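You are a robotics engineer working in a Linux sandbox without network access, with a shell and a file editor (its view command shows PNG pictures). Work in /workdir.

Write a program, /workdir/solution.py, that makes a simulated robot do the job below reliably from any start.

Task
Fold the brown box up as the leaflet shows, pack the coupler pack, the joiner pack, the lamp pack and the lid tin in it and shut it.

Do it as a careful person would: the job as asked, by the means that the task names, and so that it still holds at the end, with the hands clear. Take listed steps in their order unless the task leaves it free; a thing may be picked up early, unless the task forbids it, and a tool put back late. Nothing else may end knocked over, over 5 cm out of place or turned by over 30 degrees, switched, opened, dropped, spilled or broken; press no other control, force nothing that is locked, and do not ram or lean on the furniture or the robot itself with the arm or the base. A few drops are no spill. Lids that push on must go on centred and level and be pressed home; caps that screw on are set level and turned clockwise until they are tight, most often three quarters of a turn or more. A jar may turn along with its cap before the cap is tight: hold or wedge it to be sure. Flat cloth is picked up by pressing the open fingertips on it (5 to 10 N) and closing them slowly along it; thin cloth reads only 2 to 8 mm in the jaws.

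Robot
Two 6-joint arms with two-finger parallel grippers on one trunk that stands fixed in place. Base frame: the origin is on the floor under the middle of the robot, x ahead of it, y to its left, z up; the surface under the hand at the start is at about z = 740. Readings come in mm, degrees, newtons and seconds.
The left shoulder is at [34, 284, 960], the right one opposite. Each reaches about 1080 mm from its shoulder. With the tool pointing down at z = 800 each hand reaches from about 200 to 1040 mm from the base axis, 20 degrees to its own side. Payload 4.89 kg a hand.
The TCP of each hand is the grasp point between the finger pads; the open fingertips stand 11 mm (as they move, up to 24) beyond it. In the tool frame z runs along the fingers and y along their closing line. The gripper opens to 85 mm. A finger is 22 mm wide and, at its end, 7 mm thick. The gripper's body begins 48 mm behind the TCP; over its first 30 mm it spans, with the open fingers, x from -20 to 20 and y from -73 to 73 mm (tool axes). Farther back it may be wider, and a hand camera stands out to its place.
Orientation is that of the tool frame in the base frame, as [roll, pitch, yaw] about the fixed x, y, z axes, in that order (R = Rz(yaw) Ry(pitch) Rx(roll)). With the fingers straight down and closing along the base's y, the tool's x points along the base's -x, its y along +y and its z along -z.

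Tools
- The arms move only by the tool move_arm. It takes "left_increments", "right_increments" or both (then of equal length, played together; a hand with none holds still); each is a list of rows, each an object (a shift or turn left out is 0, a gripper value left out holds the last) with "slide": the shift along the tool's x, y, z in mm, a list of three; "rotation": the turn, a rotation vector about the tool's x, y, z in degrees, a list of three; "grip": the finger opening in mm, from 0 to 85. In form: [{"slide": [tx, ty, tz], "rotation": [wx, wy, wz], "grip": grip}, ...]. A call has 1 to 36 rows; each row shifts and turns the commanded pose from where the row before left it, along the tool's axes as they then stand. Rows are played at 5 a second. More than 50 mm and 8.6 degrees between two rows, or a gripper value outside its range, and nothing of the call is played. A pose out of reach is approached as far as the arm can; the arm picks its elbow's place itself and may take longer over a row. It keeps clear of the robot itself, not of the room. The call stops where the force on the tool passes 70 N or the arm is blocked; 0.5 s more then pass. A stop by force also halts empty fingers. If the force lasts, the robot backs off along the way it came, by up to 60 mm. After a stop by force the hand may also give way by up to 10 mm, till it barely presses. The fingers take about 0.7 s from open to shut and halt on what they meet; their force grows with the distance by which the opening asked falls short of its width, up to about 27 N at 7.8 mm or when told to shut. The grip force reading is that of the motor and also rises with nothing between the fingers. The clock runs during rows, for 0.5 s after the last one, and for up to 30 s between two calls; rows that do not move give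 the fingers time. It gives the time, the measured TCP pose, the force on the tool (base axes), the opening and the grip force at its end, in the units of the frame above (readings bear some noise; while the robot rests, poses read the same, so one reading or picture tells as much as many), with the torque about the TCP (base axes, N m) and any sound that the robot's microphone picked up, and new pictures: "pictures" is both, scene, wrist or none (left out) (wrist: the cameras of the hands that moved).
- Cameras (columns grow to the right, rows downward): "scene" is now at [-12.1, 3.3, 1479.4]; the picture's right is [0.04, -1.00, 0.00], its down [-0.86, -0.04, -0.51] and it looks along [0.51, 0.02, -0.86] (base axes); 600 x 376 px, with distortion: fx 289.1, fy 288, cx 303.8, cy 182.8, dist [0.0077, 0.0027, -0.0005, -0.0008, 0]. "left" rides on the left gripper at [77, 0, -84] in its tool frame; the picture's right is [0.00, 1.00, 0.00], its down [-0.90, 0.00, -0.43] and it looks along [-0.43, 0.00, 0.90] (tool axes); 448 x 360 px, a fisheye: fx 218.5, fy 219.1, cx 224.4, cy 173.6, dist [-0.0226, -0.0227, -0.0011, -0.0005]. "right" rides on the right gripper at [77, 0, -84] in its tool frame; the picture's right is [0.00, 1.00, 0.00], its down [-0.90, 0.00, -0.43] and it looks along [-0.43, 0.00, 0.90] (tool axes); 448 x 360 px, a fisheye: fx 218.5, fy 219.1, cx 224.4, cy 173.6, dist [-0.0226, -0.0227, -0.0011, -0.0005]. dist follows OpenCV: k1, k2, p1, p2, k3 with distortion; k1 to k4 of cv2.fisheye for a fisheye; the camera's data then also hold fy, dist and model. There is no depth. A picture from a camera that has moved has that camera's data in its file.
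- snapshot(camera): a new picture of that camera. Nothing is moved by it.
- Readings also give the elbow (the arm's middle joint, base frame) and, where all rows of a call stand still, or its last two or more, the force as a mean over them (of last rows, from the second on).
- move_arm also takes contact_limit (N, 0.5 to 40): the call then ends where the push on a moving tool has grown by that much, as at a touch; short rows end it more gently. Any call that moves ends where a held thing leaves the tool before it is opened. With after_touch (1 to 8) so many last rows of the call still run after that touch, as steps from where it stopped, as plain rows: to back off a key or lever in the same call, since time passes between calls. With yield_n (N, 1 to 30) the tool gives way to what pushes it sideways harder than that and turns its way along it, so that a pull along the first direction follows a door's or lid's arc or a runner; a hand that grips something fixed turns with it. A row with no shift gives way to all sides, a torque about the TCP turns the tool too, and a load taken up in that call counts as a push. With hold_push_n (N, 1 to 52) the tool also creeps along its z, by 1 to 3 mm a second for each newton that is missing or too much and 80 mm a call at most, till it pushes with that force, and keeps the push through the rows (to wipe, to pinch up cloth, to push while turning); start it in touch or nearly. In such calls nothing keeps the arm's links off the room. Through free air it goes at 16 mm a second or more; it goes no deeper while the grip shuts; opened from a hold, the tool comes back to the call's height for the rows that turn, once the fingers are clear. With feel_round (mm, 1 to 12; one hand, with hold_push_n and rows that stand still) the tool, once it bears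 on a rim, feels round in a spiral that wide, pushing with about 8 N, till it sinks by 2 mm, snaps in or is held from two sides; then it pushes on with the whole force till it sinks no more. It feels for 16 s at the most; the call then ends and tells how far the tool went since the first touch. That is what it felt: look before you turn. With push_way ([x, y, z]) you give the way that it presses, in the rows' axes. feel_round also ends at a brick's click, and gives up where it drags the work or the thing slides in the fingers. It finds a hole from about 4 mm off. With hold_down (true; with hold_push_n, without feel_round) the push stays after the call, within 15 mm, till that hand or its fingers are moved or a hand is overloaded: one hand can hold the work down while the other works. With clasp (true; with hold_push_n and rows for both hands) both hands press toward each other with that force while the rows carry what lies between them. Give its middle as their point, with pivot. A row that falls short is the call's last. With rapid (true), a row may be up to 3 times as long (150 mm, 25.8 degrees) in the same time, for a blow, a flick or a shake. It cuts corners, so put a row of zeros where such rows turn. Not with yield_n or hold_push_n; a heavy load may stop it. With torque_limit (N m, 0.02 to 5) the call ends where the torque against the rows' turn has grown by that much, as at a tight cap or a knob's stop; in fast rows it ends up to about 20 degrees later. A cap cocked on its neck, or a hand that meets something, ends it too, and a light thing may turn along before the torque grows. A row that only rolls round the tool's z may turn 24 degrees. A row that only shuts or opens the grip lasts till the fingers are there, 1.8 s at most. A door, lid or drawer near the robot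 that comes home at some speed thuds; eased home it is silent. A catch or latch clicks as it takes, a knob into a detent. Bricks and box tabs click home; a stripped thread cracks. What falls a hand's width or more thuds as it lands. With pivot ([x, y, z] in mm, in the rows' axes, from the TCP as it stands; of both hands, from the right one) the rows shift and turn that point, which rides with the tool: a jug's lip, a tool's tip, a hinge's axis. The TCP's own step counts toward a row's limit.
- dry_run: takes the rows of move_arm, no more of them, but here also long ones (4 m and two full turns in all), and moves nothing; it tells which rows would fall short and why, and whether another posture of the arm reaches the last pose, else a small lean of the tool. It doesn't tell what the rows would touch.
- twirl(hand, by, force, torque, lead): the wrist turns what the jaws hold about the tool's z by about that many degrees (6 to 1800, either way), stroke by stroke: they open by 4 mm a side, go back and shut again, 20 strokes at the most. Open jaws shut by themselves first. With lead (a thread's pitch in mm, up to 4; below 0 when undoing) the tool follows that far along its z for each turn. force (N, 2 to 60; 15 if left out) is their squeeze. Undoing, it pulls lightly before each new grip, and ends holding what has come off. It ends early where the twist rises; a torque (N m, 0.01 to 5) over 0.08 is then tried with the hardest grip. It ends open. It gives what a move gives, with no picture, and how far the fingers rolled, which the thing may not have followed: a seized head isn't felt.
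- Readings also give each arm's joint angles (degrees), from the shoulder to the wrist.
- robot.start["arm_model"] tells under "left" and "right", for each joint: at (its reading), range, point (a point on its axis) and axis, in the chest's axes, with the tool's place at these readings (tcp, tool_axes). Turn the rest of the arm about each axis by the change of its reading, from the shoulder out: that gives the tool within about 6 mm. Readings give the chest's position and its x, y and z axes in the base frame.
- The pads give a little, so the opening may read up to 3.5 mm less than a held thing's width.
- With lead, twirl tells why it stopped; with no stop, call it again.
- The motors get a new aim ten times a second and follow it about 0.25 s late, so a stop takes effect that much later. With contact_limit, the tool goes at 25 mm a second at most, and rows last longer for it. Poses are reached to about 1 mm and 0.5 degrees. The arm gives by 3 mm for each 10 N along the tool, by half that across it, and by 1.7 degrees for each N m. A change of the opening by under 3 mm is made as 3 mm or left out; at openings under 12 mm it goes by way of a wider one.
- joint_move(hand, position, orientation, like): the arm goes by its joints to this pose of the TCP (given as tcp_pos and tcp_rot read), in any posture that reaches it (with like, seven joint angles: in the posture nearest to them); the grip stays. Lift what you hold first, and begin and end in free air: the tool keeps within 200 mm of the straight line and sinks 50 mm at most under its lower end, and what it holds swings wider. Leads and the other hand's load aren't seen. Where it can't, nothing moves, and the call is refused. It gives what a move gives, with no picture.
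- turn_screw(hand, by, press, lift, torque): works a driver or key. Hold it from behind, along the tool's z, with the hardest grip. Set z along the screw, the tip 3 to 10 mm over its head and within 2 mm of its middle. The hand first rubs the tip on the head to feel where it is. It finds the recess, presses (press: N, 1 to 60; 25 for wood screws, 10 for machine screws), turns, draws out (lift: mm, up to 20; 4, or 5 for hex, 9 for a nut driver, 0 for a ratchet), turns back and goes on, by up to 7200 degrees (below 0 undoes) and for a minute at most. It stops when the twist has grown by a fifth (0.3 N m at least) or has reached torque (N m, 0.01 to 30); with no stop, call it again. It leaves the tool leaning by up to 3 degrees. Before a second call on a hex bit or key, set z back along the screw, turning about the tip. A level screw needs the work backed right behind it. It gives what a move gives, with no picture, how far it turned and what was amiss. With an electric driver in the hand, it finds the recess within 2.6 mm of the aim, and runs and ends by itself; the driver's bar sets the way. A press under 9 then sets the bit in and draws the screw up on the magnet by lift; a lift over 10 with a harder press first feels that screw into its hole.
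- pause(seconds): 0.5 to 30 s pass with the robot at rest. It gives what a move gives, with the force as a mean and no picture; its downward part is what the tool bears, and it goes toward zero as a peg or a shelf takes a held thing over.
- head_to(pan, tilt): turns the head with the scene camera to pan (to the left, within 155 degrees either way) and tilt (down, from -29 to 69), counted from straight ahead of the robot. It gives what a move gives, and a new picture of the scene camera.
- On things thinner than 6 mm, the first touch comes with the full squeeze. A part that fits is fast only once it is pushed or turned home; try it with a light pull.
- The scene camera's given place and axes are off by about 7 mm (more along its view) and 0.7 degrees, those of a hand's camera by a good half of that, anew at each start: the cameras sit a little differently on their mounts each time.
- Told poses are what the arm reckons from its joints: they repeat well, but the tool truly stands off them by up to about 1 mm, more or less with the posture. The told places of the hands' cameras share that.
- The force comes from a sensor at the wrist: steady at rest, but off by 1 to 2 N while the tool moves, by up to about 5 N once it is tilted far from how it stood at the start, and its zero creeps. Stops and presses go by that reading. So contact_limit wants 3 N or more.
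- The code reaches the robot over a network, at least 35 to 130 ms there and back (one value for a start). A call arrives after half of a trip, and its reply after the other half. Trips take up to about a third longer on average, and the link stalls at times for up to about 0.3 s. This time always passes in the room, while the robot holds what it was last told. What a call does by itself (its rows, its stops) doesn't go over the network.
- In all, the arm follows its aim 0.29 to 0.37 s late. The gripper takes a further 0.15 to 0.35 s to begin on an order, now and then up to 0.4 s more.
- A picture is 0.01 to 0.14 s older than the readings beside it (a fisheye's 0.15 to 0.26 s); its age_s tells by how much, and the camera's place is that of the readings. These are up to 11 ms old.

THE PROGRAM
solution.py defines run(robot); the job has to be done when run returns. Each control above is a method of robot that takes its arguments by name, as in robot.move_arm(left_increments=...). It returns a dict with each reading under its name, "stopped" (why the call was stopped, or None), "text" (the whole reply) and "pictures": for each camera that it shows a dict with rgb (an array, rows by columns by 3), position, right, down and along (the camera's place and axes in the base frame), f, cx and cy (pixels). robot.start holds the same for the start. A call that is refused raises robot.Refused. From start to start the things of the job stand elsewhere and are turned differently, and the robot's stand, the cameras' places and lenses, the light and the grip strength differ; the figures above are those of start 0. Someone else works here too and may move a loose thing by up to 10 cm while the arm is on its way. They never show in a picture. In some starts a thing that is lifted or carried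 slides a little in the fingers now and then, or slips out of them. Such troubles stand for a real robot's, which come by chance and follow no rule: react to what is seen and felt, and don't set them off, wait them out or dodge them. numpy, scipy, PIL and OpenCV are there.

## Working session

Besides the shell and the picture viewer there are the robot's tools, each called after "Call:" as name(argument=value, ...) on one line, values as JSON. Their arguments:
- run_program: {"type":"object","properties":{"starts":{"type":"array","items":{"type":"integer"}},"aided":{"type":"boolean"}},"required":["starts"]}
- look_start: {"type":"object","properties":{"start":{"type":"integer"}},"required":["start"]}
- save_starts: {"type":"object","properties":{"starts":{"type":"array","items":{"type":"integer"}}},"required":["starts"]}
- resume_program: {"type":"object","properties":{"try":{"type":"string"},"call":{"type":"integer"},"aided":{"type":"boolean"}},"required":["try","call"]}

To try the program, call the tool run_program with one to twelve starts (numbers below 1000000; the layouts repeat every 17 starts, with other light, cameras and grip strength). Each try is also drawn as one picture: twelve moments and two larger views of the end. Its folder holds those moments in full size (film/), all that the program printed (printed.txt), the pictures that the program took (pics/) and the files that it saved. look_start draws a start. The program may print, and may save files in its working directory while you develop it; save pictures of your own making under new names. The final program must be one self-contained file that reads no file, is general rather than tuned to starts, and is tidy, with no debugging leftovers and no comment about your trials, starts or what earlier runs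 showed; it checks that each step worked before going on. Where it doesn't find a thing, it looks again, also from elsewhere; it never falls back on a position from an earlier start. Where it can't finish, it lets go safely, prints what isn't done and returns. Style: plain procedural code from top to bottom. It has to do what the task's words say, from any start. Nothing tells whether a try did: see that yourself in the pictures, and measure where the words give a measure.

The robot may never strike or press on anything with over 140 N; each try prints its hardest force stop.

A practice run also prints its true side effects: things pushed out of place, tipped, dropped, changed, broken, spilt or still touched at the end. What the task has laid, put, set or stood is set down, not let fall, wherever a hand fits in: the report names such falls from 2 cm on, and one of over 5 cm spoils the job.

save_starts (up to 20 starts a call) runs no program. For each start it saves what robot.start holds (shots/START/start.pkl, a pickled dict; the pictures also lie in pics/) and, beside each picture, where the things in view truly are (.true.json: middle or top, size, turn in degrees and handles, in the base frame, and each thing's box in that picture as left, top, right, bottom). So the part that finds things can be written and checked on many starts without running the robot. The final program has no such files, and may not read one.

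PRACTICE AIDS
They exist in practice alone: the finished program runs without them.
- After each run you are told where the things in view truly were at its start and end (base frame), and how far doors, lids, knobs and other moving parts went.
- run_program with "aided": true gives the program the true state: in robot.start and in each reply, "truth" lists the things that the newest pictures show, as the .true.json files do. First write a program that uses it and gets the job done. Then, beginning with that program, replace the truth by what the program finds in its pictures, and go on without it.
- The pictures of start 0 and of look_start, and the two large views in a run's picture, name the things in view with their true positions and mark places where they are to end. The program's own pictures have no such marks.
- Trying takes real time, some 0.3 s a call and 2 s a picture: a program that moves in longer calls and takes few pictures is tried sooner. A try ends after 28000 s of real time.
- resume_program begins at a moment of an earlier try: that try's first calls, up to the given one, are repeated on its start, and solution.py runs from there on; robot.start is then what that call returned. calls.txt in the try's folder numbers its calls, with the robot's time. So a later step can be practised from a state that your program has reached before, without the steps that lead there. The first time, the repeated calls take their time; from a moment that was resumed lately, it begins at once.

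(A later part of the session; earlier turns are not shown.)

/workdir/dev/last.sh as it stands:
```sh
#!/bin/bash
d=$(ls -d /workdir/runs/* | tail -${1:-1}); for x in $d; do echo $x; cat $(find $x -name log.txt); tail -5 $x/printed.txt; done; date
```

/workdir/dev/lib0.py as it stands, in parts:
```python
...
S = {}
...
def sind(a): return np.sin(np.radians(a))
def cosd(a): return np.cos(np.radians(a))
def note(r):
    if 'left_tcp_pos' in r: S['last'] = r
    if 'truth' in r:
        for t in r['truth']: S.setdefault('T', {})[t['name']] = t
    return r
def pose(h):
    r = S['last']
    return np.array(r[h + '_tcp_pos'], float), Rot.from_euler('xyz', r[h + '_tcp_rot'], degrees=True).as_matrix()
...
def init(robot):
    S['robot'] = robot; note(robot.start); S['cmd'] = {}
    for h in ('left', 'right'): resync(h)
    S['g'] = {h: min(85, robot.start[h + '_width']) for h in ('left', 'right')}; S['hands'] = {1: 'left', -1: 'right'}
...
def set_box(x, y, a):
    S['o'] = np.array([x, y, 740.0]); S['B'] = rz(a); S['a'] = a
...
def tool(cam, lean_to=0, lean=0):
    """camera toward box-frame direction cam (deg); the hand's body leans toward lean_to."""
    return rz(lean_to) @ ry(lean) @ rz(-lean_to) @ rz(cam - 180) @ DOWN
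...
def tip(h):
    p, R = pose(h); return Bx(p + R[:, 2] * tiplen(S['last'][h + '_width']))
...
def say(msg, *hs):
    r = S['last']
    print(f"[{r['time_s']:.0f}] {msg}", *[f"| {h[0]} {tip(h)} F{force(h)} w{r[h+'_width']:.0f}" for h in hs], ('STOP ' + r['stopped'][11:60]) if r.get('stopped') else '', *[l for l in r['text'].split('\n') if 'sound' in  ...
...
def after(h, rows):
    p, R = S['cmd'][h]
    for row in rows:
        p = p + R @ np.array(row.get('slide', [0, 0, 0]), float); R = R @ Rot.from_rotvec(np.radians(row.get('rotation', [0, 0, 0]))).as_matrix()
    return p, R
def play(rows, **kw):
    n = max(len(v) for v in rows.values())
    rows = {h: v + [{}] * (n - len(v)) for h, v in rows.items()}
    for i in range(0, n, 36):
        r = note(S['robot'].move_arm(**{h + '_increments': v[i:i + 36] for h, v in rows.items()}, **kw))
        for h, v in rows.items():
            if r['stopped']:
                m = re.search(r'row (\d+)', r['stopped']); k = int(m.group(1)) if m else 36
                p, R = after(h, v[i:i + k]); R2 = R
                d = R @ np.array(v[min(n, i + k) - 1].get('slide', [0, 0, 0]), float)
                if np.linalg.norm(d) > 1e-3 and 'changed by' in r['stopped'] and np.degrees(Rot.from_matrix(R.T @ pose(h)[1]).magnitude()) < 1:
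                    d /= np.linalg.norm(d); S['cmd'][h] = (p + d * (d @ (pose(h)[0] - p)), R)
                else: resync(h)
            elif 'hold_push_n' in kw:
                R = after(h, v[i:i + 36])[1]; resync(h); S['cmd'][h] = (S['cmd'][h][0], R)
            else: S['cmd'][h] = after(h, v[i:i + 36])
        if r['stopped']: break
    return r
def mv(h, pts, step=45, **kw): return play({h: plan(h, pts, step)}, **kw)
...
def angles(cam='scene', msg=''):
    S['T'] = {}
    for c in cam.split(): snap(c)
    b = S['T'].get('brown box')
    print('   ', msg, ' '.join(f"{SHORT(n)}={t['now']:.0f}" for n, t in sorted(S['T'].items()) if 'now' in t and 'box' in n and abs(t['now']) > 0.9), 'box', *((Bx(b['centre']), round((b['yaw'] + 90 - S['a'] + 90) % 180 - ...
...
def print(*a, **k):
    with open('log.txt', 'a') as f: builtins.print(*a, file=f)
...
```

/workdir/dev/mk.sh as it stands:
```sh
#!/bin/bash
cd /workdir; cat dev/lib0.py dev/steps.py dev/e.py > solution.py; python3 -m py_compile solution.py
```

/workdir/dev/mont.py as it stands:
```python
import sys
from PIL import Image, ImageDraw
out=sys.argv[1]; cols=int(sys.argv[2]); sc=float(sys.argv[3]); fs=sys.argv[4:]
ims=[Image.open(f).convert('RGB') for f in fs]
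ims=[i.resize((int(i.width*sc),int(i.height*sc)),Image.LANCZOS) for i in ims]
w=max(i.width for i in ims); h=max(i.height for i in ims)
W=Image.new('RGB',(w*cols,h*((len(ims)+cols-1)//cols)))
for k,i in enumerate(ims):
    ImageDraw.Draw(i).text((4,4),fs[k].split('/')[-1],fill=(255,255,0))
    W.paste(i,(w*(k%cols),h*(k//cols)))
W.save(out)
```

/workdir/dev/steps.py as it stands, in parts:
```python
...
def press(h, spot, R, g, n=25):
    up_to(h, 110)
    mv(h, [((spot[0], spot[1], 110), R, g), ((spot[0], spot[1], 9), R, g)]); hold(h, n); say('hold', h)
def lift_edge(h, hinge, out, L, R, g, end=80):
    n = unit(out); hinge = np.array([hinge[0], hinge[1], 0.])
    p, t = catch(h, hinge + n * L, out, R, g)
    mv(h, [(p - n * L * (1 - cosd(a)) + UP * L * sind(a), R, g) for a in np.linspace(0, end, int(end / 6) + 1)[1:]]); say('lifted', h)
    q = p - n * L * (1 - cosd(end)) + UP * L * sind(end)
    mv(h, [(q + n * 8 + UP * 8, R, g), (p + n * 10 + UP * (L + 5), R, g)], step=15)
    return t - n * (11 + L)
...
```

Call:
resume_program(try="012_start0", call=27, aided=true)

```text
start 0: the program ran to its end; ended at 141 s after 53 calls; force stops 0; side effects: none; picture: runs/014_start0/film.png
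truly, at the start (base frame, mm): brown box middle [433.0, -70.0, 741.0], turned -86.0 degrees; coupler pack middle [382.0, 185.0, 749.0], turned -80.0 degrees; brown box inside top [435.0, -70.0, 743.0], turned -86.0 degrees; joiner pack middle [504.0, 131.0, 749.0], turned 135.0 degrees; lamp pack middle [571.0, -254.0, 749.0], turned -46.0 degrees; lid tin middle [400.0, -284.0, 749.0], turned 128.0 degrees; folded red t-shirt middle [390.0, -487.0, 771.0], turned 1.0 degrees; brown box left back ear middle [506.0, 49.0, 741.0], turned to 0.0 degrees (shut 90.0, open 0.0); folded red t-shirt middle [397.0, -477.0, 750.0], turned -1.0 degrees; brown box left lid wing middle [587.0, 44.0, 741.0], turned to 0.0 degrees (shut 90.0, open 0.0); brown box left side middle [426.0, 44.0, 741.0], turned to 0.0 degrees (shut 90.0, open 0.0); brown box right back ear middle [522.0, -178.0, 741.0], turned to 0.0 degrees (shut 90.0, open 0.0); brown box right side middle [441.0, -184.0, 741.0], turned to 0.0 degrees (shut 90.0, open 0.0); brown box right lid wing middle [601.0, -162.0, 741.0], turned to 0.0 degrees (shut 90.0, open 0.0); brown box left front ear middle [341.0, 38.0, 741.0], turned to -0.0 degrees (shut 90.0, open 0.0); brown box right front ear middle [357.0, -189.0, 741.0], turned to -0.0 degrees (shut 90.0, open 0.0)
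truly, at the end (base frame, mm): brown box middle [435.0, -71.0, 742.0], turned -86.0 degrees; coupler pack middle [382.0, 185.0, 749.0], turned -80.0 degrees; brown box inside top [437.0, -71.0, 743.0], turned -86.0 degrees; joiner pack middle [504.0, 131.0, 749.0], turned 135.0 degrees; lamp pack middle [571.0, -254.0, 749.0], turned -46.0 degrees; lid tin middle [400.0, -284.0, 749.0], turned 128.0 degrees; brown box left side middle [429.0, 26.0, 763.0], turned to 75.3 degrees (shut 90.0, open 0.0); brown box right side middle [442.0, -168.0, 763.0], turned to 75.3 degrees (shut 90.0, open 0.0); brown box left back ear middle [485.0, 5.0, 770.0], turned to 91.5 degrees (shut 90.0, open 0.0); brown box left front ear middle [375.0, -5.0, 771.0], turned to 90.6 degrees (shut 90.0, open 0.0); brown box right back ear middle [498.0, -139.0, 770.0], turned to 84.8 degrees (shut 90.0, open 0.0); brown box right front ear middle [381.0, -144.0, 771.0], turned to 84.2 degrees (shut 90.0, open 0.0); brown box left lid wing middle [589.0, 43.0, 742.0], turned to -0.0 degrees (shut 90.0, open 0.0); brown box right lid wing middle [603.0, -163.0, 742.0], turned to 0.0 degrees (shut 90.0, open 0.0); folded red t-shirt middle [390.0, -487.0, 771.0], turned 1.0 degrees; folded red t-shirt middle [397.0, -477.0, 750.0], turned -1.0 degrees
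truly, parts that move: brown box left back ear turns from 90 (shut) to 0 (open) degrees: 0 at the start, -1 to 160.4 on the way, 91.5 at the end; brown box left lid wing turns from 90 (shut) to 0 (open) degrees: 0 at the start, 0 to 0 on the way, -0 at the end; brown box left side turns from 90 (shut) to 0 (open) degrees: 0 at the start, 0 to 81 on the way, 75.3 at the end; brown box right back ear turns from 90 (shut) to 0 (open) degrees: 0 at the start, -1.1 to 157.2 on the way, 84.8 at the end; brown box right side turns from 90 (shut) to 0 (open) degrees: 0 at the start, 0 to 87.1 on the way, 75.3 at the end; brown box right lid wing turns from 90 (shut) to 0 (open) degrees: 0 at the start, 0 to 0 on the way, 0 at the end; brown box left front ear turns from 90 (shut) to 0 (open) degrees: -0 at the start, -1 to 158.8 on the way, 90.6 at the end; brown box right front ear turns from 90 (shut) to 0 (open) degrees: -0 at the start, -1 to 155.2 on the way, 84.2 at the end
```

```bash
/workdir/dev/last.sh
```

```text
/workdir/runs/014_start0
[80] 0 | r [ -91.  -106.3   12.7] F[0.7 0.2 0.2] w0 
     LBE=-1 LFE=-1 LS=81 RBE=-1 RS=81 box [ 0.1 -0.1  1. ] 0.2 0
[82] 20 | r [-93.4 -96.2  12.3] F[ 0.3 -1.1 -1. ] w0 
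     LBE=-1 LFE=-1 LS=81 RBE=-1 RFE=16 RS=81 box [ 0.1 -0.1  1. ] 0.2 0
[83] 40 | r [-92.6 -83.6  12.8] F[-0.2 -1.  -0.2] w0 
     LBE=-1 LFE=-1 LS=81 RBE=-1 RFE=34 RS=84 box [ 0.1 -0.1  1. ] 0.2 0
[84] 60 | r [-87.1 -71.1  12.3] F[-0.3 -0.5 -0.1] w0 
     LBE=-1 LFE=-1 LS=81 RBE=-1 RFE=54 RS=86 box [ 0.1 -0.1  1. ] 0.2 0
[85] 80 | r [-75.  -61.7  12.2] F[-0.7 -0.6  0. ] w0 
     LBE=-1 LFE=-1 LS=81 RBE=-1 RFE=78 RS=87 box [ 1.1 -0.2  1. ] 0.2 0
[86] 100 | r [-62.9 -56.6  12.2] F[-1.2  0.1  0.3] w0 
     LBE=-1 LFE=-1 LS=81 RBE=-1 RFE=98 RS=86 box [ 1.1 -0.2  1. ] 0.2 0
[87] 120 | r [-51.6 -55.3  12.3] F[-1.4  0.6  0.6] w0 
     LBE=-1 LFE=-1 LS=81 RBE=-1 RFE=117 RS=85 box [ 1.1 -0.2  1. ] 0.2 0
[88] 140 | r [-39.7 -58.9  12.3] F[-1.2  1.6  1. ] w0 
     LBE=-1 LFE=-1 LS=81 RBE=-1 RFE=135 RS=82 box [ 1.1 -0.2  1. ] 0.2 0
[90] 160 | r [-28.1 -67.2  12.6] F[-0.6  1.3  0.4] w0 
     LBE=-1 LFE=-1 LS=81 RBE=-1 RFE=155 RS=77 box [ 1.1 -0.2  1. ] 0.2 0
     LBE=-1 LFE=-1 LS=81 RBE=-1 RFE=89 RS=75 box [ 1.  -1.2  1. ] 0.2 0
[101] ear | r [ 28.3 -67.3  12. ] F[-0.1  1.8  1.1] w0 
     LBE=-1 LFE=-1 LS=81 RBE=157 RFE=89 RS=78 box [ 1.  -1.2  1. ] 0.2 0
     LBE=-1 LFE=-1 LS=81 RBE=90 RFE=89 RS=75 box [ 1.  -1.2  1. ] 0.2 0
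[114] hold | r [  1.3 -39.4   5.4] F[-2.3 -5.2 23.2] w53 
[120] ear | l [-29.3  67.9   9.9] F[-0.6 -0.4  0.4] w0 
     LBE=-1 LFE=159 LS=78 RBE=85 RFE=84 RS=75 box [ 1.1 -0.2  1. ] 0.2 0
     LBE=-1 LFE=91 LS=75 RBE=85 RFE=84 RS=75 box [ 1.1 -0.2  1. ] 0.2 0
[131] ear | l [27.5 67.9  9.5] F[ 1.  -0.8  0.4] w0 
     LBE=160 LFE=91 LS=78 RBE=85 RFE=84 RS=75 box [ 1.1 -0.2  1. ] 0.2 0
     LBE=92 LFE=91 LS=75 RBE=85 RFE=84 RS=75 box [ 1.1 -0.2  1. ] 0.2 0
     LBE=92 LFE=91 LS=75 RBE=85 RFE=84 RS=75 box [ 1.1 -0.2  2. ] 0.2 0
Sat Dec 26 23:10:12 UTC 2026
```

```bash
cd /workdir; python3 - <<'EOF'
s=open('dev/lib0.py').read()
s=s.replace("""            else: S['cmd'][h] = after(h, v[i:i + 36])
""","""            else:
                p, R = after(h, v[i:i + 36]); pm, Rm = pose(h); err = pm - p
                if np.linalg.norm(r[h + '_contact_force']) < 1.8 and tip(h)[2] > 6:
                    p = p + err * (1 if np.linalg.norm(err) > 1.6 else 0.3)
                    e = Rot.from_matrix(R.T @ Rm).as_rotvec(); R = R @ Rot.from_rotvec(e * (1 if np.degrees(np.linalg.norm(e)) > 0.7 else 0.3)).as_matrix()
                S['cmd'][h] = (p, R)
""")
open('dev/lib0.py','w').write(s)
EOF
cat >> dev/steps.py <<'EOF'
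def chain(al, ph, r):
    d = lambda a: np.array([-cosd(a), sind(a)])
    g = al + ph
    return np.array([-59.3, 1.5]) + 45 * d(al) + 6.7 * d(al + ph / 2) + r * d(g) + 1.5 * np.array([-sind(g), -cosd(g)])
def raise_front(h, du=0, debug=False):
    tau = 15; o = 14; R = tool(180, 180, tau); g = 36
    def at(al, ph):
        c = chain(al, ph, 41) - o * np.array([-sind(tau), cosd(tau)]) if al + ph < 90 - tau else chain(al, ph, 41 - o)
        c = c - 11 * np.array([cosd(tau), sind(tau)])
        return np.array([c[0] + du, 0, max(c[1], 4)]), R, g
    p = at(0, 30)[0]
    mv(h, [((-178 + du, 0, 50), R, g), ((-178 + du, 0, p[2]), R, g), at(0, 30)])
    path = [(4, 35), (10, 40), (18, 44), (26, 48), (34, 52), (42, 55), (50, 58), (58, 61), (66, 64), (74, 66), (82, 68), (90, 70)]
    if debug:
        for k in range(0, 12, 2):
            mv(h, [at(*x) for x in path[k:k + 2]]); say(f'{path[k+1]}', h); angles(h)
    else:
        mv(h, [at(*x) for x in path]); say('front up', h); angles()
    note(S['robot'].pause(seconds=5))
    p = at(50, 35)[0]
    mv(h, [at(80, 55), at(65, 45), (p, R, g), (p + [-25, 0, 10], R, g)]); angles()
EOF
cat > dev/e.py <<'EOF'
def run(robot):
    init(robot); set_box(435, -71, 3.8)
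    press('right', (20, -12), tool(-45, -45, 22), 20)
    R = tool(180)
    mv('left', [((-165, 0, 110), R, 36)])
    hinge = lift_edge('left', (-108, 0), 180, 44, R, 36, end=80); print(hinge); angles('scene left')
    raise_front('left', 0, True)
EOF
dev/mk.sh; tail -3 runs/014_start0/calls.txt
```

```text
78 140.9 s snapshot
79 141.0 s snapshot
80 141.0 s snapshot
```

```bash
cd /workdir && ls && cat dev/lib0.py && echo ------- && cat dev/steps.py && echo ------- && cat dev/e.py && cat dev/mk.sh dev/last.sh
```

```text
__pycache__
dev
pics
runs
shots
solution.py
start0
v
import numpy as np, cv2, pickle, re
from scipy.spatial.transform import Rotation as Rot
np.set_printoptions(precision=1, suppress=True, linewidth=200)
S = {}
DOWN = np.diag([-1.0, 1.0, -1.0])
def rx(a): return Rot.from_euler('x', a, degrees=True).as_matrix()
def ry(a): return Rot.from_euler('y', a, degrees=True).as_matrix()
def rz(a): return Rot.from_euler('z', a, degrees=True).as_matrix()
def sind(a): return np.sin(np.radians(a))
def cosd(a): return np.cos(np.radians(a))
def note(r):
    if 'left_tcp_pos' in r: S['last'] = r
    if 'truth' in r:
        for t in r['truth']: S.setdefault('T', {})[t['name']] = t
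    return r
def pose(h):
    r = S['last']
    return np.array(r[h + '_tcp_pos'], float), Rot.from_euler('xyz', r[h + '_tcp_rot'], degrees=True).as_matrix()
def resync(h):
    p, R = pose(h); f = np.array(S['last'][h + '_contact_force'])
    if np.linalg.norm(f) > 2.5: p = p - R @ (np.array([.15, .15, .3]) * (R.T @ f))
    S['cmd'][h] = (p, R)
def init(robot):
    S['robot'] = robot; note(robot.start); S['cmd'] = {}
    for h in ('left', 'right'): resync(h)
    S['g'] = {h: min(85, robot.start[h + '_width']) for h in ('left', 'right')}; S['hands'] = {1: 'left', -1: 'right'}
def rows_to(p0, R0, p1, R1, n, grip=None):
    rv = Rot.from_matrix(R0.T @ R1).as_rotvec()
    out = []
    for i in range(n):
        Ri = R0 @ Rot.from_rotvec(rv * i / n).as_matrix()
        row = {'slide': (Ri.T @ (p1 - p0) / n).tolist(), 'rotation': np.degrees(rv / n).tolist()}
        if grip is not None: row['grip'] = float(grip)
        out.append(row)
    return out
def snap(cam):
    r = S['robot'].snapshot(camera=cam); note(r)
    return r['pictures'][cam]
def set_box(x, y, a):
    S['o'] = np.array([x, y, 740.0]); S['B'] = rz(a); S['a'] = a
def box_from_truth(guess=0):
    b = S['T']['brown box']; a = b['yaw'] + 90
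    a = guess + (a - guess + 90) % 180 - 90
    set_box(b['centre'][0], b['centre'][1], a)
def W(p): return S['o'] + S['B'] @ np.array(p, float)
def Bx(p): return S['B'].T @ (np.array(p, float) - S['o'])
def tool(cam, lean_to=0, lean=0):
    """camera toward box-frame direction cam (deg); the hand's body leans toward lean_to."""
    return rz(lean_to) @ ry(lean) @ rz(-lean_to) @ rz(cam - 180) @ DOWN
def tiplen(w): return float(np.interp(w, [0, 20, 40, 60, 75, 85], [23.9, 23.9, 22.3, 18.8, 14.6, 11]))
def tip(h):
    p, R = pose(h); return Bx(p + R[:, 2] * tiplen(S['last'][h + '_width']))
def force(h): return S['B'].T @ np.array(S['last'][h + '_contact_force'])
def say(msg, *hs):
    r = S['last']
    print(f"[{r['time_s']:.0f}] {msg}", *[f"| {h[0]} {tip(h)} F{force(h)} w{r[h+'_width']:.0f}" for h in hs], ('STOP ' + r['stopped'][11:60]) if r.get('stopped') else '', *[l for l in r['text'].split('\n') if 'sound' in l or 'heard' in l or 'click' in l])
def plan(h, pts, step=45, turn=8):
    p0, R0 = S['cmd'][h]; rows = []
    for t, R, g in pts:
        R1 = S['B'] @ R; p1 = W(t) - R1[:, 2] * tiplen(g)
        n = int(max(1, np.ceil(np.linalg.norm(p1 - p0) / step), np.ceil(np.degrees(Rot.from_matrix(R0.T @ R1).magnitude()) / turn)))
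        rows += rows_to(p0, R0, p1, R1, n, g); p0, R0 = p1, R1; S['g'][h] = g
    return rows
def after(h, rows):
    p, R = S['cmd'][h]
    for row in rows:
        p = p + R @ np.array(row.get('slide', [0, 0, 0]), float); R = R @ Rot.from_rotvec(np.radians(row.get('rotation', [0, 0, 0]))).as_matrix()
    return p, R
def play(rows, **kw):
    n = max(len(v) for v in rows.values())
    rows = {h: v + [{}] * (n - len(v)) for h, v in rows.items()}
    for i in range(0, n, 36):
        r = note(S['robot'].move_arm(**{h + '_increments': v[i:i + 36] for h, v in rows.items()}, **kw))
        for h, v in rows.items():
            if r['stopped']:
                m = re.search(r'row (\d+)', r['stopped']); k = int(m.group(1)) if m else 36
                p, R = after(h, v[i:i + k]); R2 = R
                d = R @ np.array(v[min(n, i + k) - 1].get('slide', [0, 0, 0]), float)
                if np.linalg.norm(d) > 1e-3 and 'changed by' in r['stopped'] and np.degrees(Rot.from_matrix(R.T @ pose(h)[1]).magnitude()) < 1:
                    d /= np.linalg.norm(d); S['cmd'][h] = (p + d * (d @ (pose(h)[0] - p)), R)
                else: resync(h)
            elif 'hold_push_n' in kw:
                R = after(h, v[i:i + 36])[1]; resync(h); S['cmd'][h] = (S['cmd'][h][0], R)
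            else:
                p, R = after(h, v[i:i + 36]); pm, Rm = pose(h); err = pm - p
                if np.linalg.norm(r[h + '_contact_force']) < 1.8 and tip(h)[2] > 6:
                    p = p + err * (1 if np.linalg.norm(err) > 1.6 else 0.3)
                    e = Rot.from_matrix(R.T @ Rm).as_rotvec(); R = R @ Rot.from_rotvec(e * (1 if np.degrees(np.linalg.norm(e)) > 0.7 else 0.3)).as_matrix()
                S['cmd'][h] = (p, R)
        if r['stopped']: break
    return r
def mv(h, pts, step=45, **kw): return play({h: plan(h, pts, step)}, **kw)
def mv2(lp, rp, step=45, **kw): return play({'left': plan('left', lp, step), 'right': plan('right', rp, step)}, **kw)
def hold(h, n=15): return play({h: [{}] * 4}, hold_push_n=n, hold_down=True)
SHORT = lambda n: ''.join(w[0] for w in n[10:].split()).upper() if n[10:] not in ('lid', 'lid flap') else n[10:].split()[-1]
def angles(cam='scene', msg=''):
    S['T'] = {}
    for c in cam.split(): snap(c)
    b = S['T'].get('brown box')
    print('   ', msg, ' '.join(f"{SHORT(n)}={t['now']:.0f}" for n, t in sorted(S['T'].items()) if 'now' in t and 'box' in n and abs(t['now']) > 0.9), 'box', *((Bx(b['centre']), round((b['yaw'] + 90 - S['a'] + 90) % 180 - 90, 1), b['tilt']) if b else ()))
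import builtins
def print(*a, **k):
    with open('log.txt', 'a') as f: builtins.print(*a, file=f)
def unit(a): return np.array([cosd(a), sind(a), 0.0])
UP = np.array([0, 0, 1.0])
def catch(h, edge, out, R, g, want=8, off=11):
    """fingertips on the table, pressed against the card's edge; returns the tip's commanded place and its measured one"""
    n = unit(out); p = np.array([edge[0], edge[1], 0.0]) + n * (off + 5)
    mv(h, [(p + UP * 12, R, g), (p + UP * 3, R, g)])
    mv(h, [(p - UP * 0.7, R, g)]); 
    p = p - UP * 0.7 - n * 6.5
    for i in range(6):
        mv(h, [(p, R, g)]); f = force(h) @ n
        if f > want - 2: break
        p = p - n * min(3, (want - f) / 3)
    say(f'catch {i}', h)
    return p, tip(h)
-------
def hand(s): return S['hands'][s]
def other(h): return 'left' if h == 'right' else 'right'
def up_to(h, z):
    p, R = S['cmd'][h]; t = Bx(p + R[:, 2] * tiplen(S['g'][h]))
    if t[2] < z: mv(h, [((t[0], t[1], z), S['B'].T @ R, S['g'][h])])
def park(s, g=50):
    h = hand(s); up_to(h, 110); mv(h, [((0, 200 * s, 130), tool(90 * s), g)])
def press(h, spot, R, g, n=25):
    up_to(h, 110)
    mv(h, [((spot[0], spot[1], 110), R, g), ((spot[0], spot[1], 9), R, g)]); hold(h, n); say('hold', h)
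def lift_edge(h, hinge, out, L, R, g, end=80):
    n = unit(out); hinge = np.array([hinge[0], hinge[1], 0.])
    p, t = catch(h, hinge + n * L, out, R, g)
    mv(h, [(p - n * L * (1 - cosd(a)) + UP * L * sind(a), R, g) for a in np.linspace(0, end, int(end / 6) + 1)[1:]]); say('lifted', h)
    q = p - n * L * (1 - cosd(end)) + UP * L * sind(end)
    mv(h, [(q + n * 8 + UP * 8, R, g), (p + n * 10 + UP * (L + 5), R, g)], step=15)
    return t - n * (11 + L)
def overfold(h, hinge, out, L, R, g, a0, a1, dwell, o=12):
    n = unit(out); hinge = np.array([hinge[0], hinge[1], 0.]); pts = []
    def at(a):
        if a <= 90: return hinge + n * (L * cosd(a) + 1.5 * sind(a) + 11) + UP * (L * sind(a) - o)
        return hinge + n * ((L - o) * cosd(a) + 1.5 * sind(a) + 11) + UP * (1.5 + (L - o) * sind(a) - 1.5 * cosd(a))
    z0 = max(2, L * sind(a0) - o)
    start = hinge + n * (L + 17)
    arc = [at(a) for a in np.linspace(a0, a1, int((a1 - a0) / 8) + 2)]
    mv(h, [(start + UP * (L + 5), R, g), (start + UP * z0, R, g)] + [(p, R, g) for p in arc]); say('overfolded', h)
    if dwell: note(S['robot'].pause(seconds=dwell))
    back = [at(a) for a in np.linspace(a1, a1 * 0.4, 8)[1:]]
    mv(h, [(p, R, g) for p in back] + [(back[-1] + n * 8 + UP * 40, R, g)])
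def fold_side(s):
    h = hand(s); R = tool(90 * s)
    park(s, 60); press(other(h), (0, -45 * s), tool(-90 * s, -90 * s, 15), 50)
    hinge = lift_edge(h, (0, 91.5 * s), 90 * s, 45, R, 60); print('hinge', hinge)
    overfold(h, hinge, 90 * s, 45, R, 60, 38, 138, 15); angles()
def fold_ear(s, e, end=160, debug=False):
    """e: +1 back, -1 front"""
    h = hand(s); z = 12; r = 35
    def at(a, gap=0):
        d = np.array([cosd(a), -sind(a)]); n = np.array([sind(a), cosd(a)])
        c = np.array([55.7, 93.5]) + d * r + n * (1.5 + 11 * abs(n[1]) + 10 * abs(n[0]) + gap)
        return np.array([e * c[0], s * c[1], z]), tool(90 * s, np.degrees(np.arctan2(s * n[1], e * n[0])), 9 * cosd(a) + 9), 0
    up_to(h, 70)
    p0, R, g = at(0, 14)
    mv(h, [(p0 + UP * 58, R, 0), (p0, R, 0)])
    if debug:
        for a in range(0, end + 1, 20):
            mv(h, [at(a - 10), at(a)]); say(f'{a}', h); angles(h)
            if np.linalg.norm(force(h)) > 10: return
    else:
        mv(h, [at(a) for a in range(0, end + 1, 10)]); say('ear', h); angles()
    note(S['robot'].pause(seconds=3))
    p, R, g = at(end - 30)
    mv(h, [at(end - 15), (p, R, 0), (p + UP * 30, R, 0), (p + UP * 58, R, 0)]); angles()
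def chain(al, ph, r):
    d = lambda a: np.array([-cosd(a), sind(a)])
    g = al + ph
    return np.array([-59.3, 1.5]) + 45 * d(al) + 6.7 * d(al + ph / 2) + r * d(g) + 1.5 * np.array([-sind(g), -cosd(g)])
def raise_front(h, du=0, debug=False):
    tau = 15; o = 14; R = tool(180, 180, tau); g = 36
    def at(al, ph):
        c = chain(al, ph, 41) - o * np.array([-sind(tau), cosd(tau)]) if al + ph < 90 - tau else chain(al, ph, 41 - o)
        c = c - 11 * np.array([cosd(tau), sind(tau)])
        return np.array([c[0] + du, 0, max(c[1], 4)]), R, g
    p = at(0, 30)[0]
    mv(h, [((-178 + du, 0, 50), R, g), ((-178 + du, 0, p[2]), R, g), at(0, 30)])
    path = [(4, 35), (10, 40), (18, 44), (26, 48), (34, 52), (42, 55), (50, 58), (58, 61), (66, 64), (74, 66), (82, 68), (90, 70)]
    if debug:
        for k in range(0, 12, 2):
            mv(h, [at(*x) for x in path[k:k + 2]]); say(f'{path[k+1]}', h); angles(h)
    else:
        mv(h, [at(*x) for x in path]); say('front up', h); angles()
    note(S['robot'].pause(seconds=5))
    p = at(50, 35)[0]
    mv(h, [at(80, 55), at(65, 45), (p, R, g), (p + [-25, 0, 10], R, g)]); angles()
-------
def run(robot):
    init(robot); set_box(435, -71, 3.8)
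    press('right', (20, -12), tool(-45, -45, 22), 20)
    R = tool(180)
    mv('left', [((-165, 0, 110), R, 36)])
    hinge = lift_edge('left', (-108, 0), 180, 44, R, 36, end=80); print(hinge); angles('scene left')
    raise_front('left', 0, True)
#!/bin/bash
cd /workdir; cat dev/lib0.py dev/steps.py dev/e.py > solution.py; python3 -m py_compile solution.py
#!/bin/bash
d=$(ls -d /workdir/runs/* | tail -${1:-1}); for x in $d; do echo $x; cat $(find $x -name log.txt); tail -5 $x/printed.txt; done; date
```

Call:
run_program(starts=[])

```text
refused: 1 to 12 whole numbers below 1000000
```

Call:
resume_program(try="014_start0", call=80, aided=true)

```text
start 0: the program ran to its end; ended at 172 s after 26 calls; force stops 0; side effects: spares box is still touched; picture: runs/015_start0/film.png
truly, at the start (base frame, mm): brown box middle [433.0, -70.0, 741.0], turned -86.0 degrees; coupler pack middle [382.0, 185.0, 749.0], turned -80.0 degrees; brown box inside top [435.0, -70.0, 743.0], turned -86.0 degrees; joiner pack middle [504.0, 131.0, 749.0], turned 135.0 degrees; lamp pack middle [571.0, -254.0, 749.0], turned -46.0 degrees; lid tin middle [400.0, -284.0, 749.0], turned 128.0 degrees; folded red t-shirt middle [390.0, -487.0, 771.0], turned 1.0 degrees; brown box left back ear middle [506.0, 49.0, 741.0], turned to 0.0 degrees (shut 90.0, open 0.0); folded red t-shirt middle [397.0, -477.0, 750.0], turned -1.0 degrees; brown box left lid wing middle [587.0, 44.0, 741.0], turned to 0.0 degrees (shut 90.0, open 0.0); brown box left side middle [426.0, 44.0, 741.0], turned to 0.0 degrees (shut 90.0, open 0.0); brown box right back ear middle [522.0, -178.0, 741.0], turned to 0.0 degrees (shut 90.0, open 0.0); brown box right side middle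 [441.0, -184.0, 741.0], turned to 0.0 degrees (shut 90.0, open 0.0); brown box right lid wing middle [601.0, -162.0, 741.0], turned to 0.0 degrees (shut 90.0, open 0.0); brown box left front ear middle [341.0, 38.0, 741.0], turned to -0.0 degrees (shut 90.0, open 0.0); brown box right front ear middle [357.0, -189.0, 741.0], turned to -0.0 degrees (shut 90.0, open 0.0)
truly, at the end (base frame, mm): brown box middle [435.0, -70.0, 741.0], turned -86.0 degrees; coupler pack middle [382.0, 185.0, 749.0], turned -80.0 degrees; brown box inside top [437.0, -69.0, 743.0], turned -86.0 degrees; joiner pack middle [504.0, 131.0, 749.0], turned 135.0 degrees; lamp pack middle [571.0, -254.0, 749.0], turned -46.0 degrees; lid tin middle [400.0, -284.0, 749.0], turned 128.0 degrees; brown box inner wall middle [340.0, -76.0, 802.0], turned to 30.0 degrees (shut 90.0, open 0.0); brown box right back ear middle [498.0, -138.0, 769.0], turned to 84.7 degrees (shut 90.0, open 0.0); brown box back wall middle [517.0, -64.0, 741.0], turned to 0.2 degrees (shut 90.0, open 0.0); brown box wall top middle [344.0, -76.0, 777.0], turned to 9.1 degrees (shut 90.0, open 0.0); brown box right side middle [442.0, -167.0, 763.0], turned to 75.4 degrees (shut 90.0, open 0.0); brown box left back ear middle [485.0, 7.0, 770.0], turned to 91.5 degrees (shut 90.0, open 0.0); brown box right front ear middle [384.0, -143.0, 770.0], turned to 88.6 degrees (shut 90.0, open 0.0); brown box front wall middle [361.0, -75.0, 758.0], turned to 46.6 degrees (shut 90.0, open 0.0); brown box left side middle [429.0, 27.0, 763.0], turned to 75.3 degrees (shut 90.0, open 0.0); brown box left front ear middle [375.0, -4.0, 771.0], turned to 90.6 degrees (shut 90.0, open 0.0)
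truly, parts that move: brown box left back ear turns from 90 (shut) to 0 (open) degrees: 0 at the start, -1 to 160.4 on the way, 91.5 at the end; brown box left lid wing turns from 90 (shut) to 0 (open) degrees: 0 at the start, 0 to 0 on the way, -0 at the end; brown box left side turns from 90 (shut) to 0 (open) degrees: 0 at the start, 0 to 81 on the way, 75.3 at the end; brown box right back ear turns from 90 (shut) to 0 (open) degrees: 0 at the start, -1.1 to 157.2 on the way, 84.7 at the end; brown box right side turns from 90 (shut) to 0 (open) degrees: 0 at the start, 0 to 87.1 on the way, 75.4 at the end; brown box right lid wing turns from 90 (shut) to 0 (open) degrees: 0 at the start, 0 to 0 on the way, 0 at the end; brown box left front ear turns from 90 (shut) to 0 (open) degrees: -0 at the start, -1 to 158.8 on the way, 90.6 at the end; brown box right front ear turns from 90 (shut) to 0 (open) degrees: -0 at the start, -1 to 155.2 on the way, 88.6 at the end
```

```bash
cd /workdir && dev/last.sh; ls runs; ls runs/$(ls runs | tail -1) runs/$(ls runs | tail -1)/pics
```

```text
/workdir/runs/015_start0
[145] hold | r [ 20.2 -11.7   6.4] F[ 1.5 -4.8 24.3] w21 
[152] catch 0 | l [-165.    -0.     0.3] F[-7.5  0.2  3.4] w36 
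[155] lifted | l [-126.6    0.1   43.8] F[-2.2 -0.2  1.9] w36 
[-110.    -0.     0.3]
     IW=27 LBE=92 LFE=91 LS=75 RBE=85 RFE=84 RS=75 WT=8 box [1.1 0.9 1. ] 0.2 0
[159] (10, 40) | l [-144.2    0.6   26.8] F[-1.1 -0.4 -0.9] w36 
     FW=7 IW=34 LBE=92 LFE=91 LS=75 RBE=85 RFE=84 RS=75 box [1.1 0.9 1. ] 0.2 0
[160] (26, 48) | l [-124.     0.2   49.1] F[-2.6  0.5 -1.4] w36 
     FW=18 IW=45 LBE=92 LFE=91 LS=75 RBE=85 RFE=84 RS=75 box [1.1 0.9 1. ] 0.2 0
[161] (42, 55) | l [-104.7   -0.1   62.8] F[-2.3  0.5  0.3] w36 
     FW=35 IW=48 LBE=92 LFE=91 LS=75 RFE=84 RS=75 WT=19 box [1.1 0.9 1. ] 0.2 0
[162] (58, 61) | l [-83.4   0.3  69. ] F[-2.2  1.   2.5] w36 
     FW=51 IW=52 LBE=92 LFE=91 LS=75 RFE=84 RS=75 WT=20 box [1.1 0.9 1. ] 0.2 0
[164] (74, 66) | l [-61.1   0.1  68.3] F[-1.9  0.7  3.3] w36 
     FW=67 IW=54 LBE=92 LFE=91 LS=75 RFE=84 RS=75 WT=22 box [1.1 0.9 1. ] 0.2 0
[165] (90, 70) | l [-41.3  -0.3  61.6] F[-0.5  1.2  4.6] w36 
     FW=84 IW=56 LBE=92 LFE=91 LS=75 RBE=85 RFE=90 RS=75 WT=22 box [0.1 1.  1. ] 0.2 0
     FW=47 IW=30 LBE=92 LFE=91 LS=75 RBE=85 RFE=89 RS=75 WT=9 box [0.1 1.  1. ] 0.2 0
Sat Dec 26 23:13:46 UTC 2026
002_start13
003_start7
004_start0
005_start0
006_start0
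007_start0
008_start0
009_start0
010_start0
011_start0
012_start0
013_start0
014_start0
015_start0
runs/015_start0:
calls.txt
film
film.png
log.txt
pics
printed.txt
solution.py

runs/015_start0/pics:
101_right.json
101_right.png
112_scene.json
112_scene.png
113_left.json
113_left.png
116_left.json
116_left.png
118_left.json
118_left.png
120_left.json
120_left.png
122_left.json
122_left.png
124_left.json
124_left.png
127_left.json
127_left.png
130_scene.json
130_scene.png
```

View /workdir/runs/015_start0/film.png

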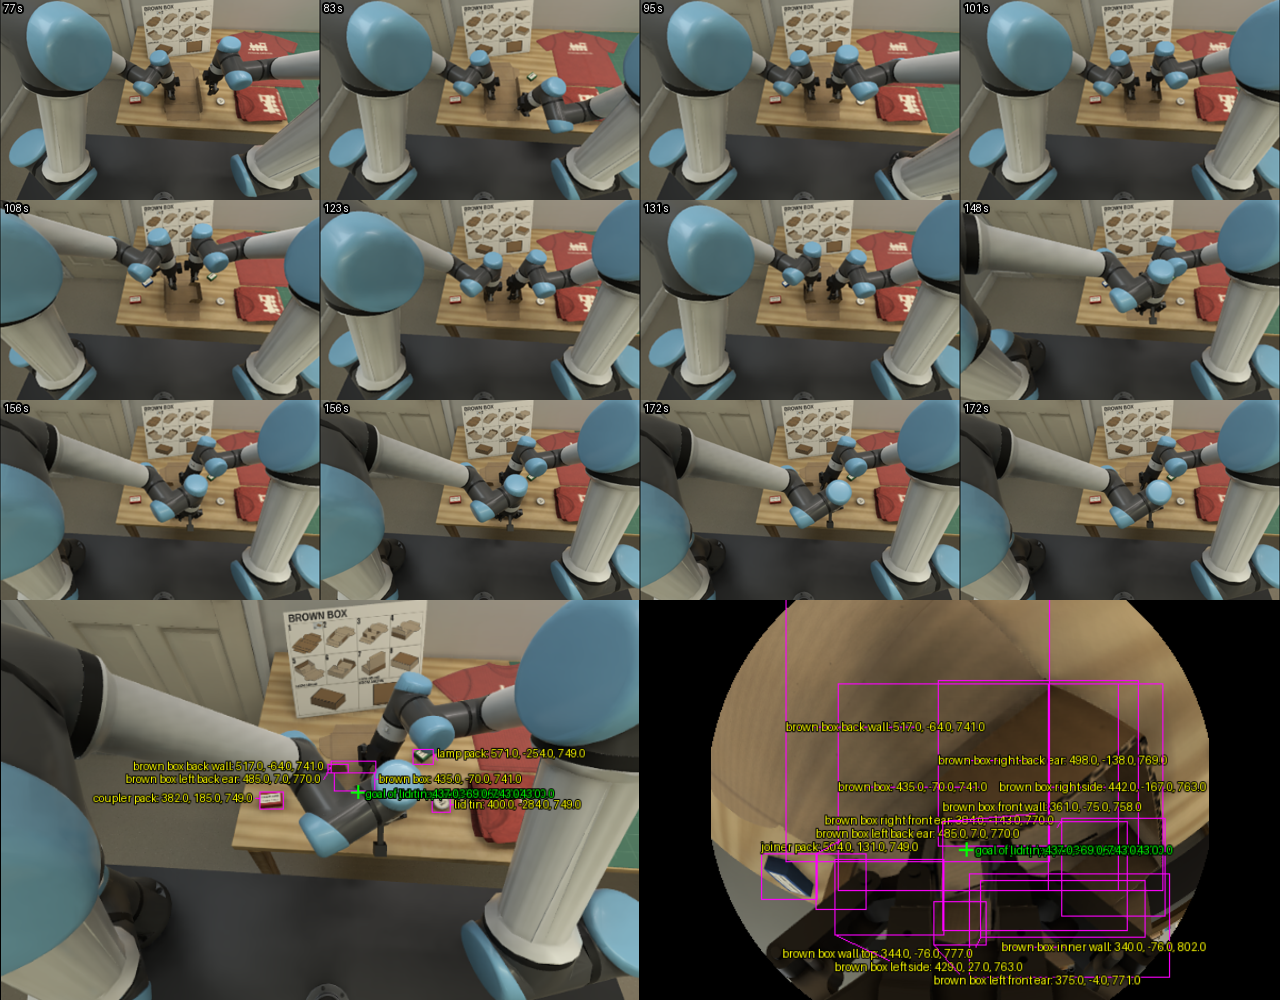

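```bash
cd /workdir && cat runs/015_start0/calls.txt | tail -35; python3 dev/mont.py v/m.png 3 1 runs/015_start0/pics/{113,118,122,124,127}_left.png runs/015_start0/pics/130_scene.png
```

```text
72 135.7 s move_arm
73 135.7 s snapshot
74 136.6 s move_arm
75 138.3 s move_arm
76 139.3 s move_arm
77 140.9 s move_arm
78 140.9 s snapshot
79 141.0 s snapshot
80 141.0 s snapshot
81 143.7 s move_arm
82 145.2 s move_arm
83 148.3 s move_arm
84 149.8 s move_arm
85 150.7 s move_arm
86 151.6 s move_arm
87 154.9 s move_arm
88 156.3 s move_arm
89 156.4 s snapshot
90 156.5 s snapshot
91 158.0 s move_arm
92 159.1 s move_arm
93 159.1 s snapshot
94 160.2 s move_arm
95 160.2 s snapshot
96 161.3 s move_arm
97 161.4 s snapshot
98 162.5 s move_arm
99 162.5 s snapshot
100 163.6 s move_arm
101 163.6 s snapshot
102 164.7 s move_arm
103 164.8 s snapshot
104 170.3 s pause
105 171.8 s move_arm
106 171.9 s snapshot
```

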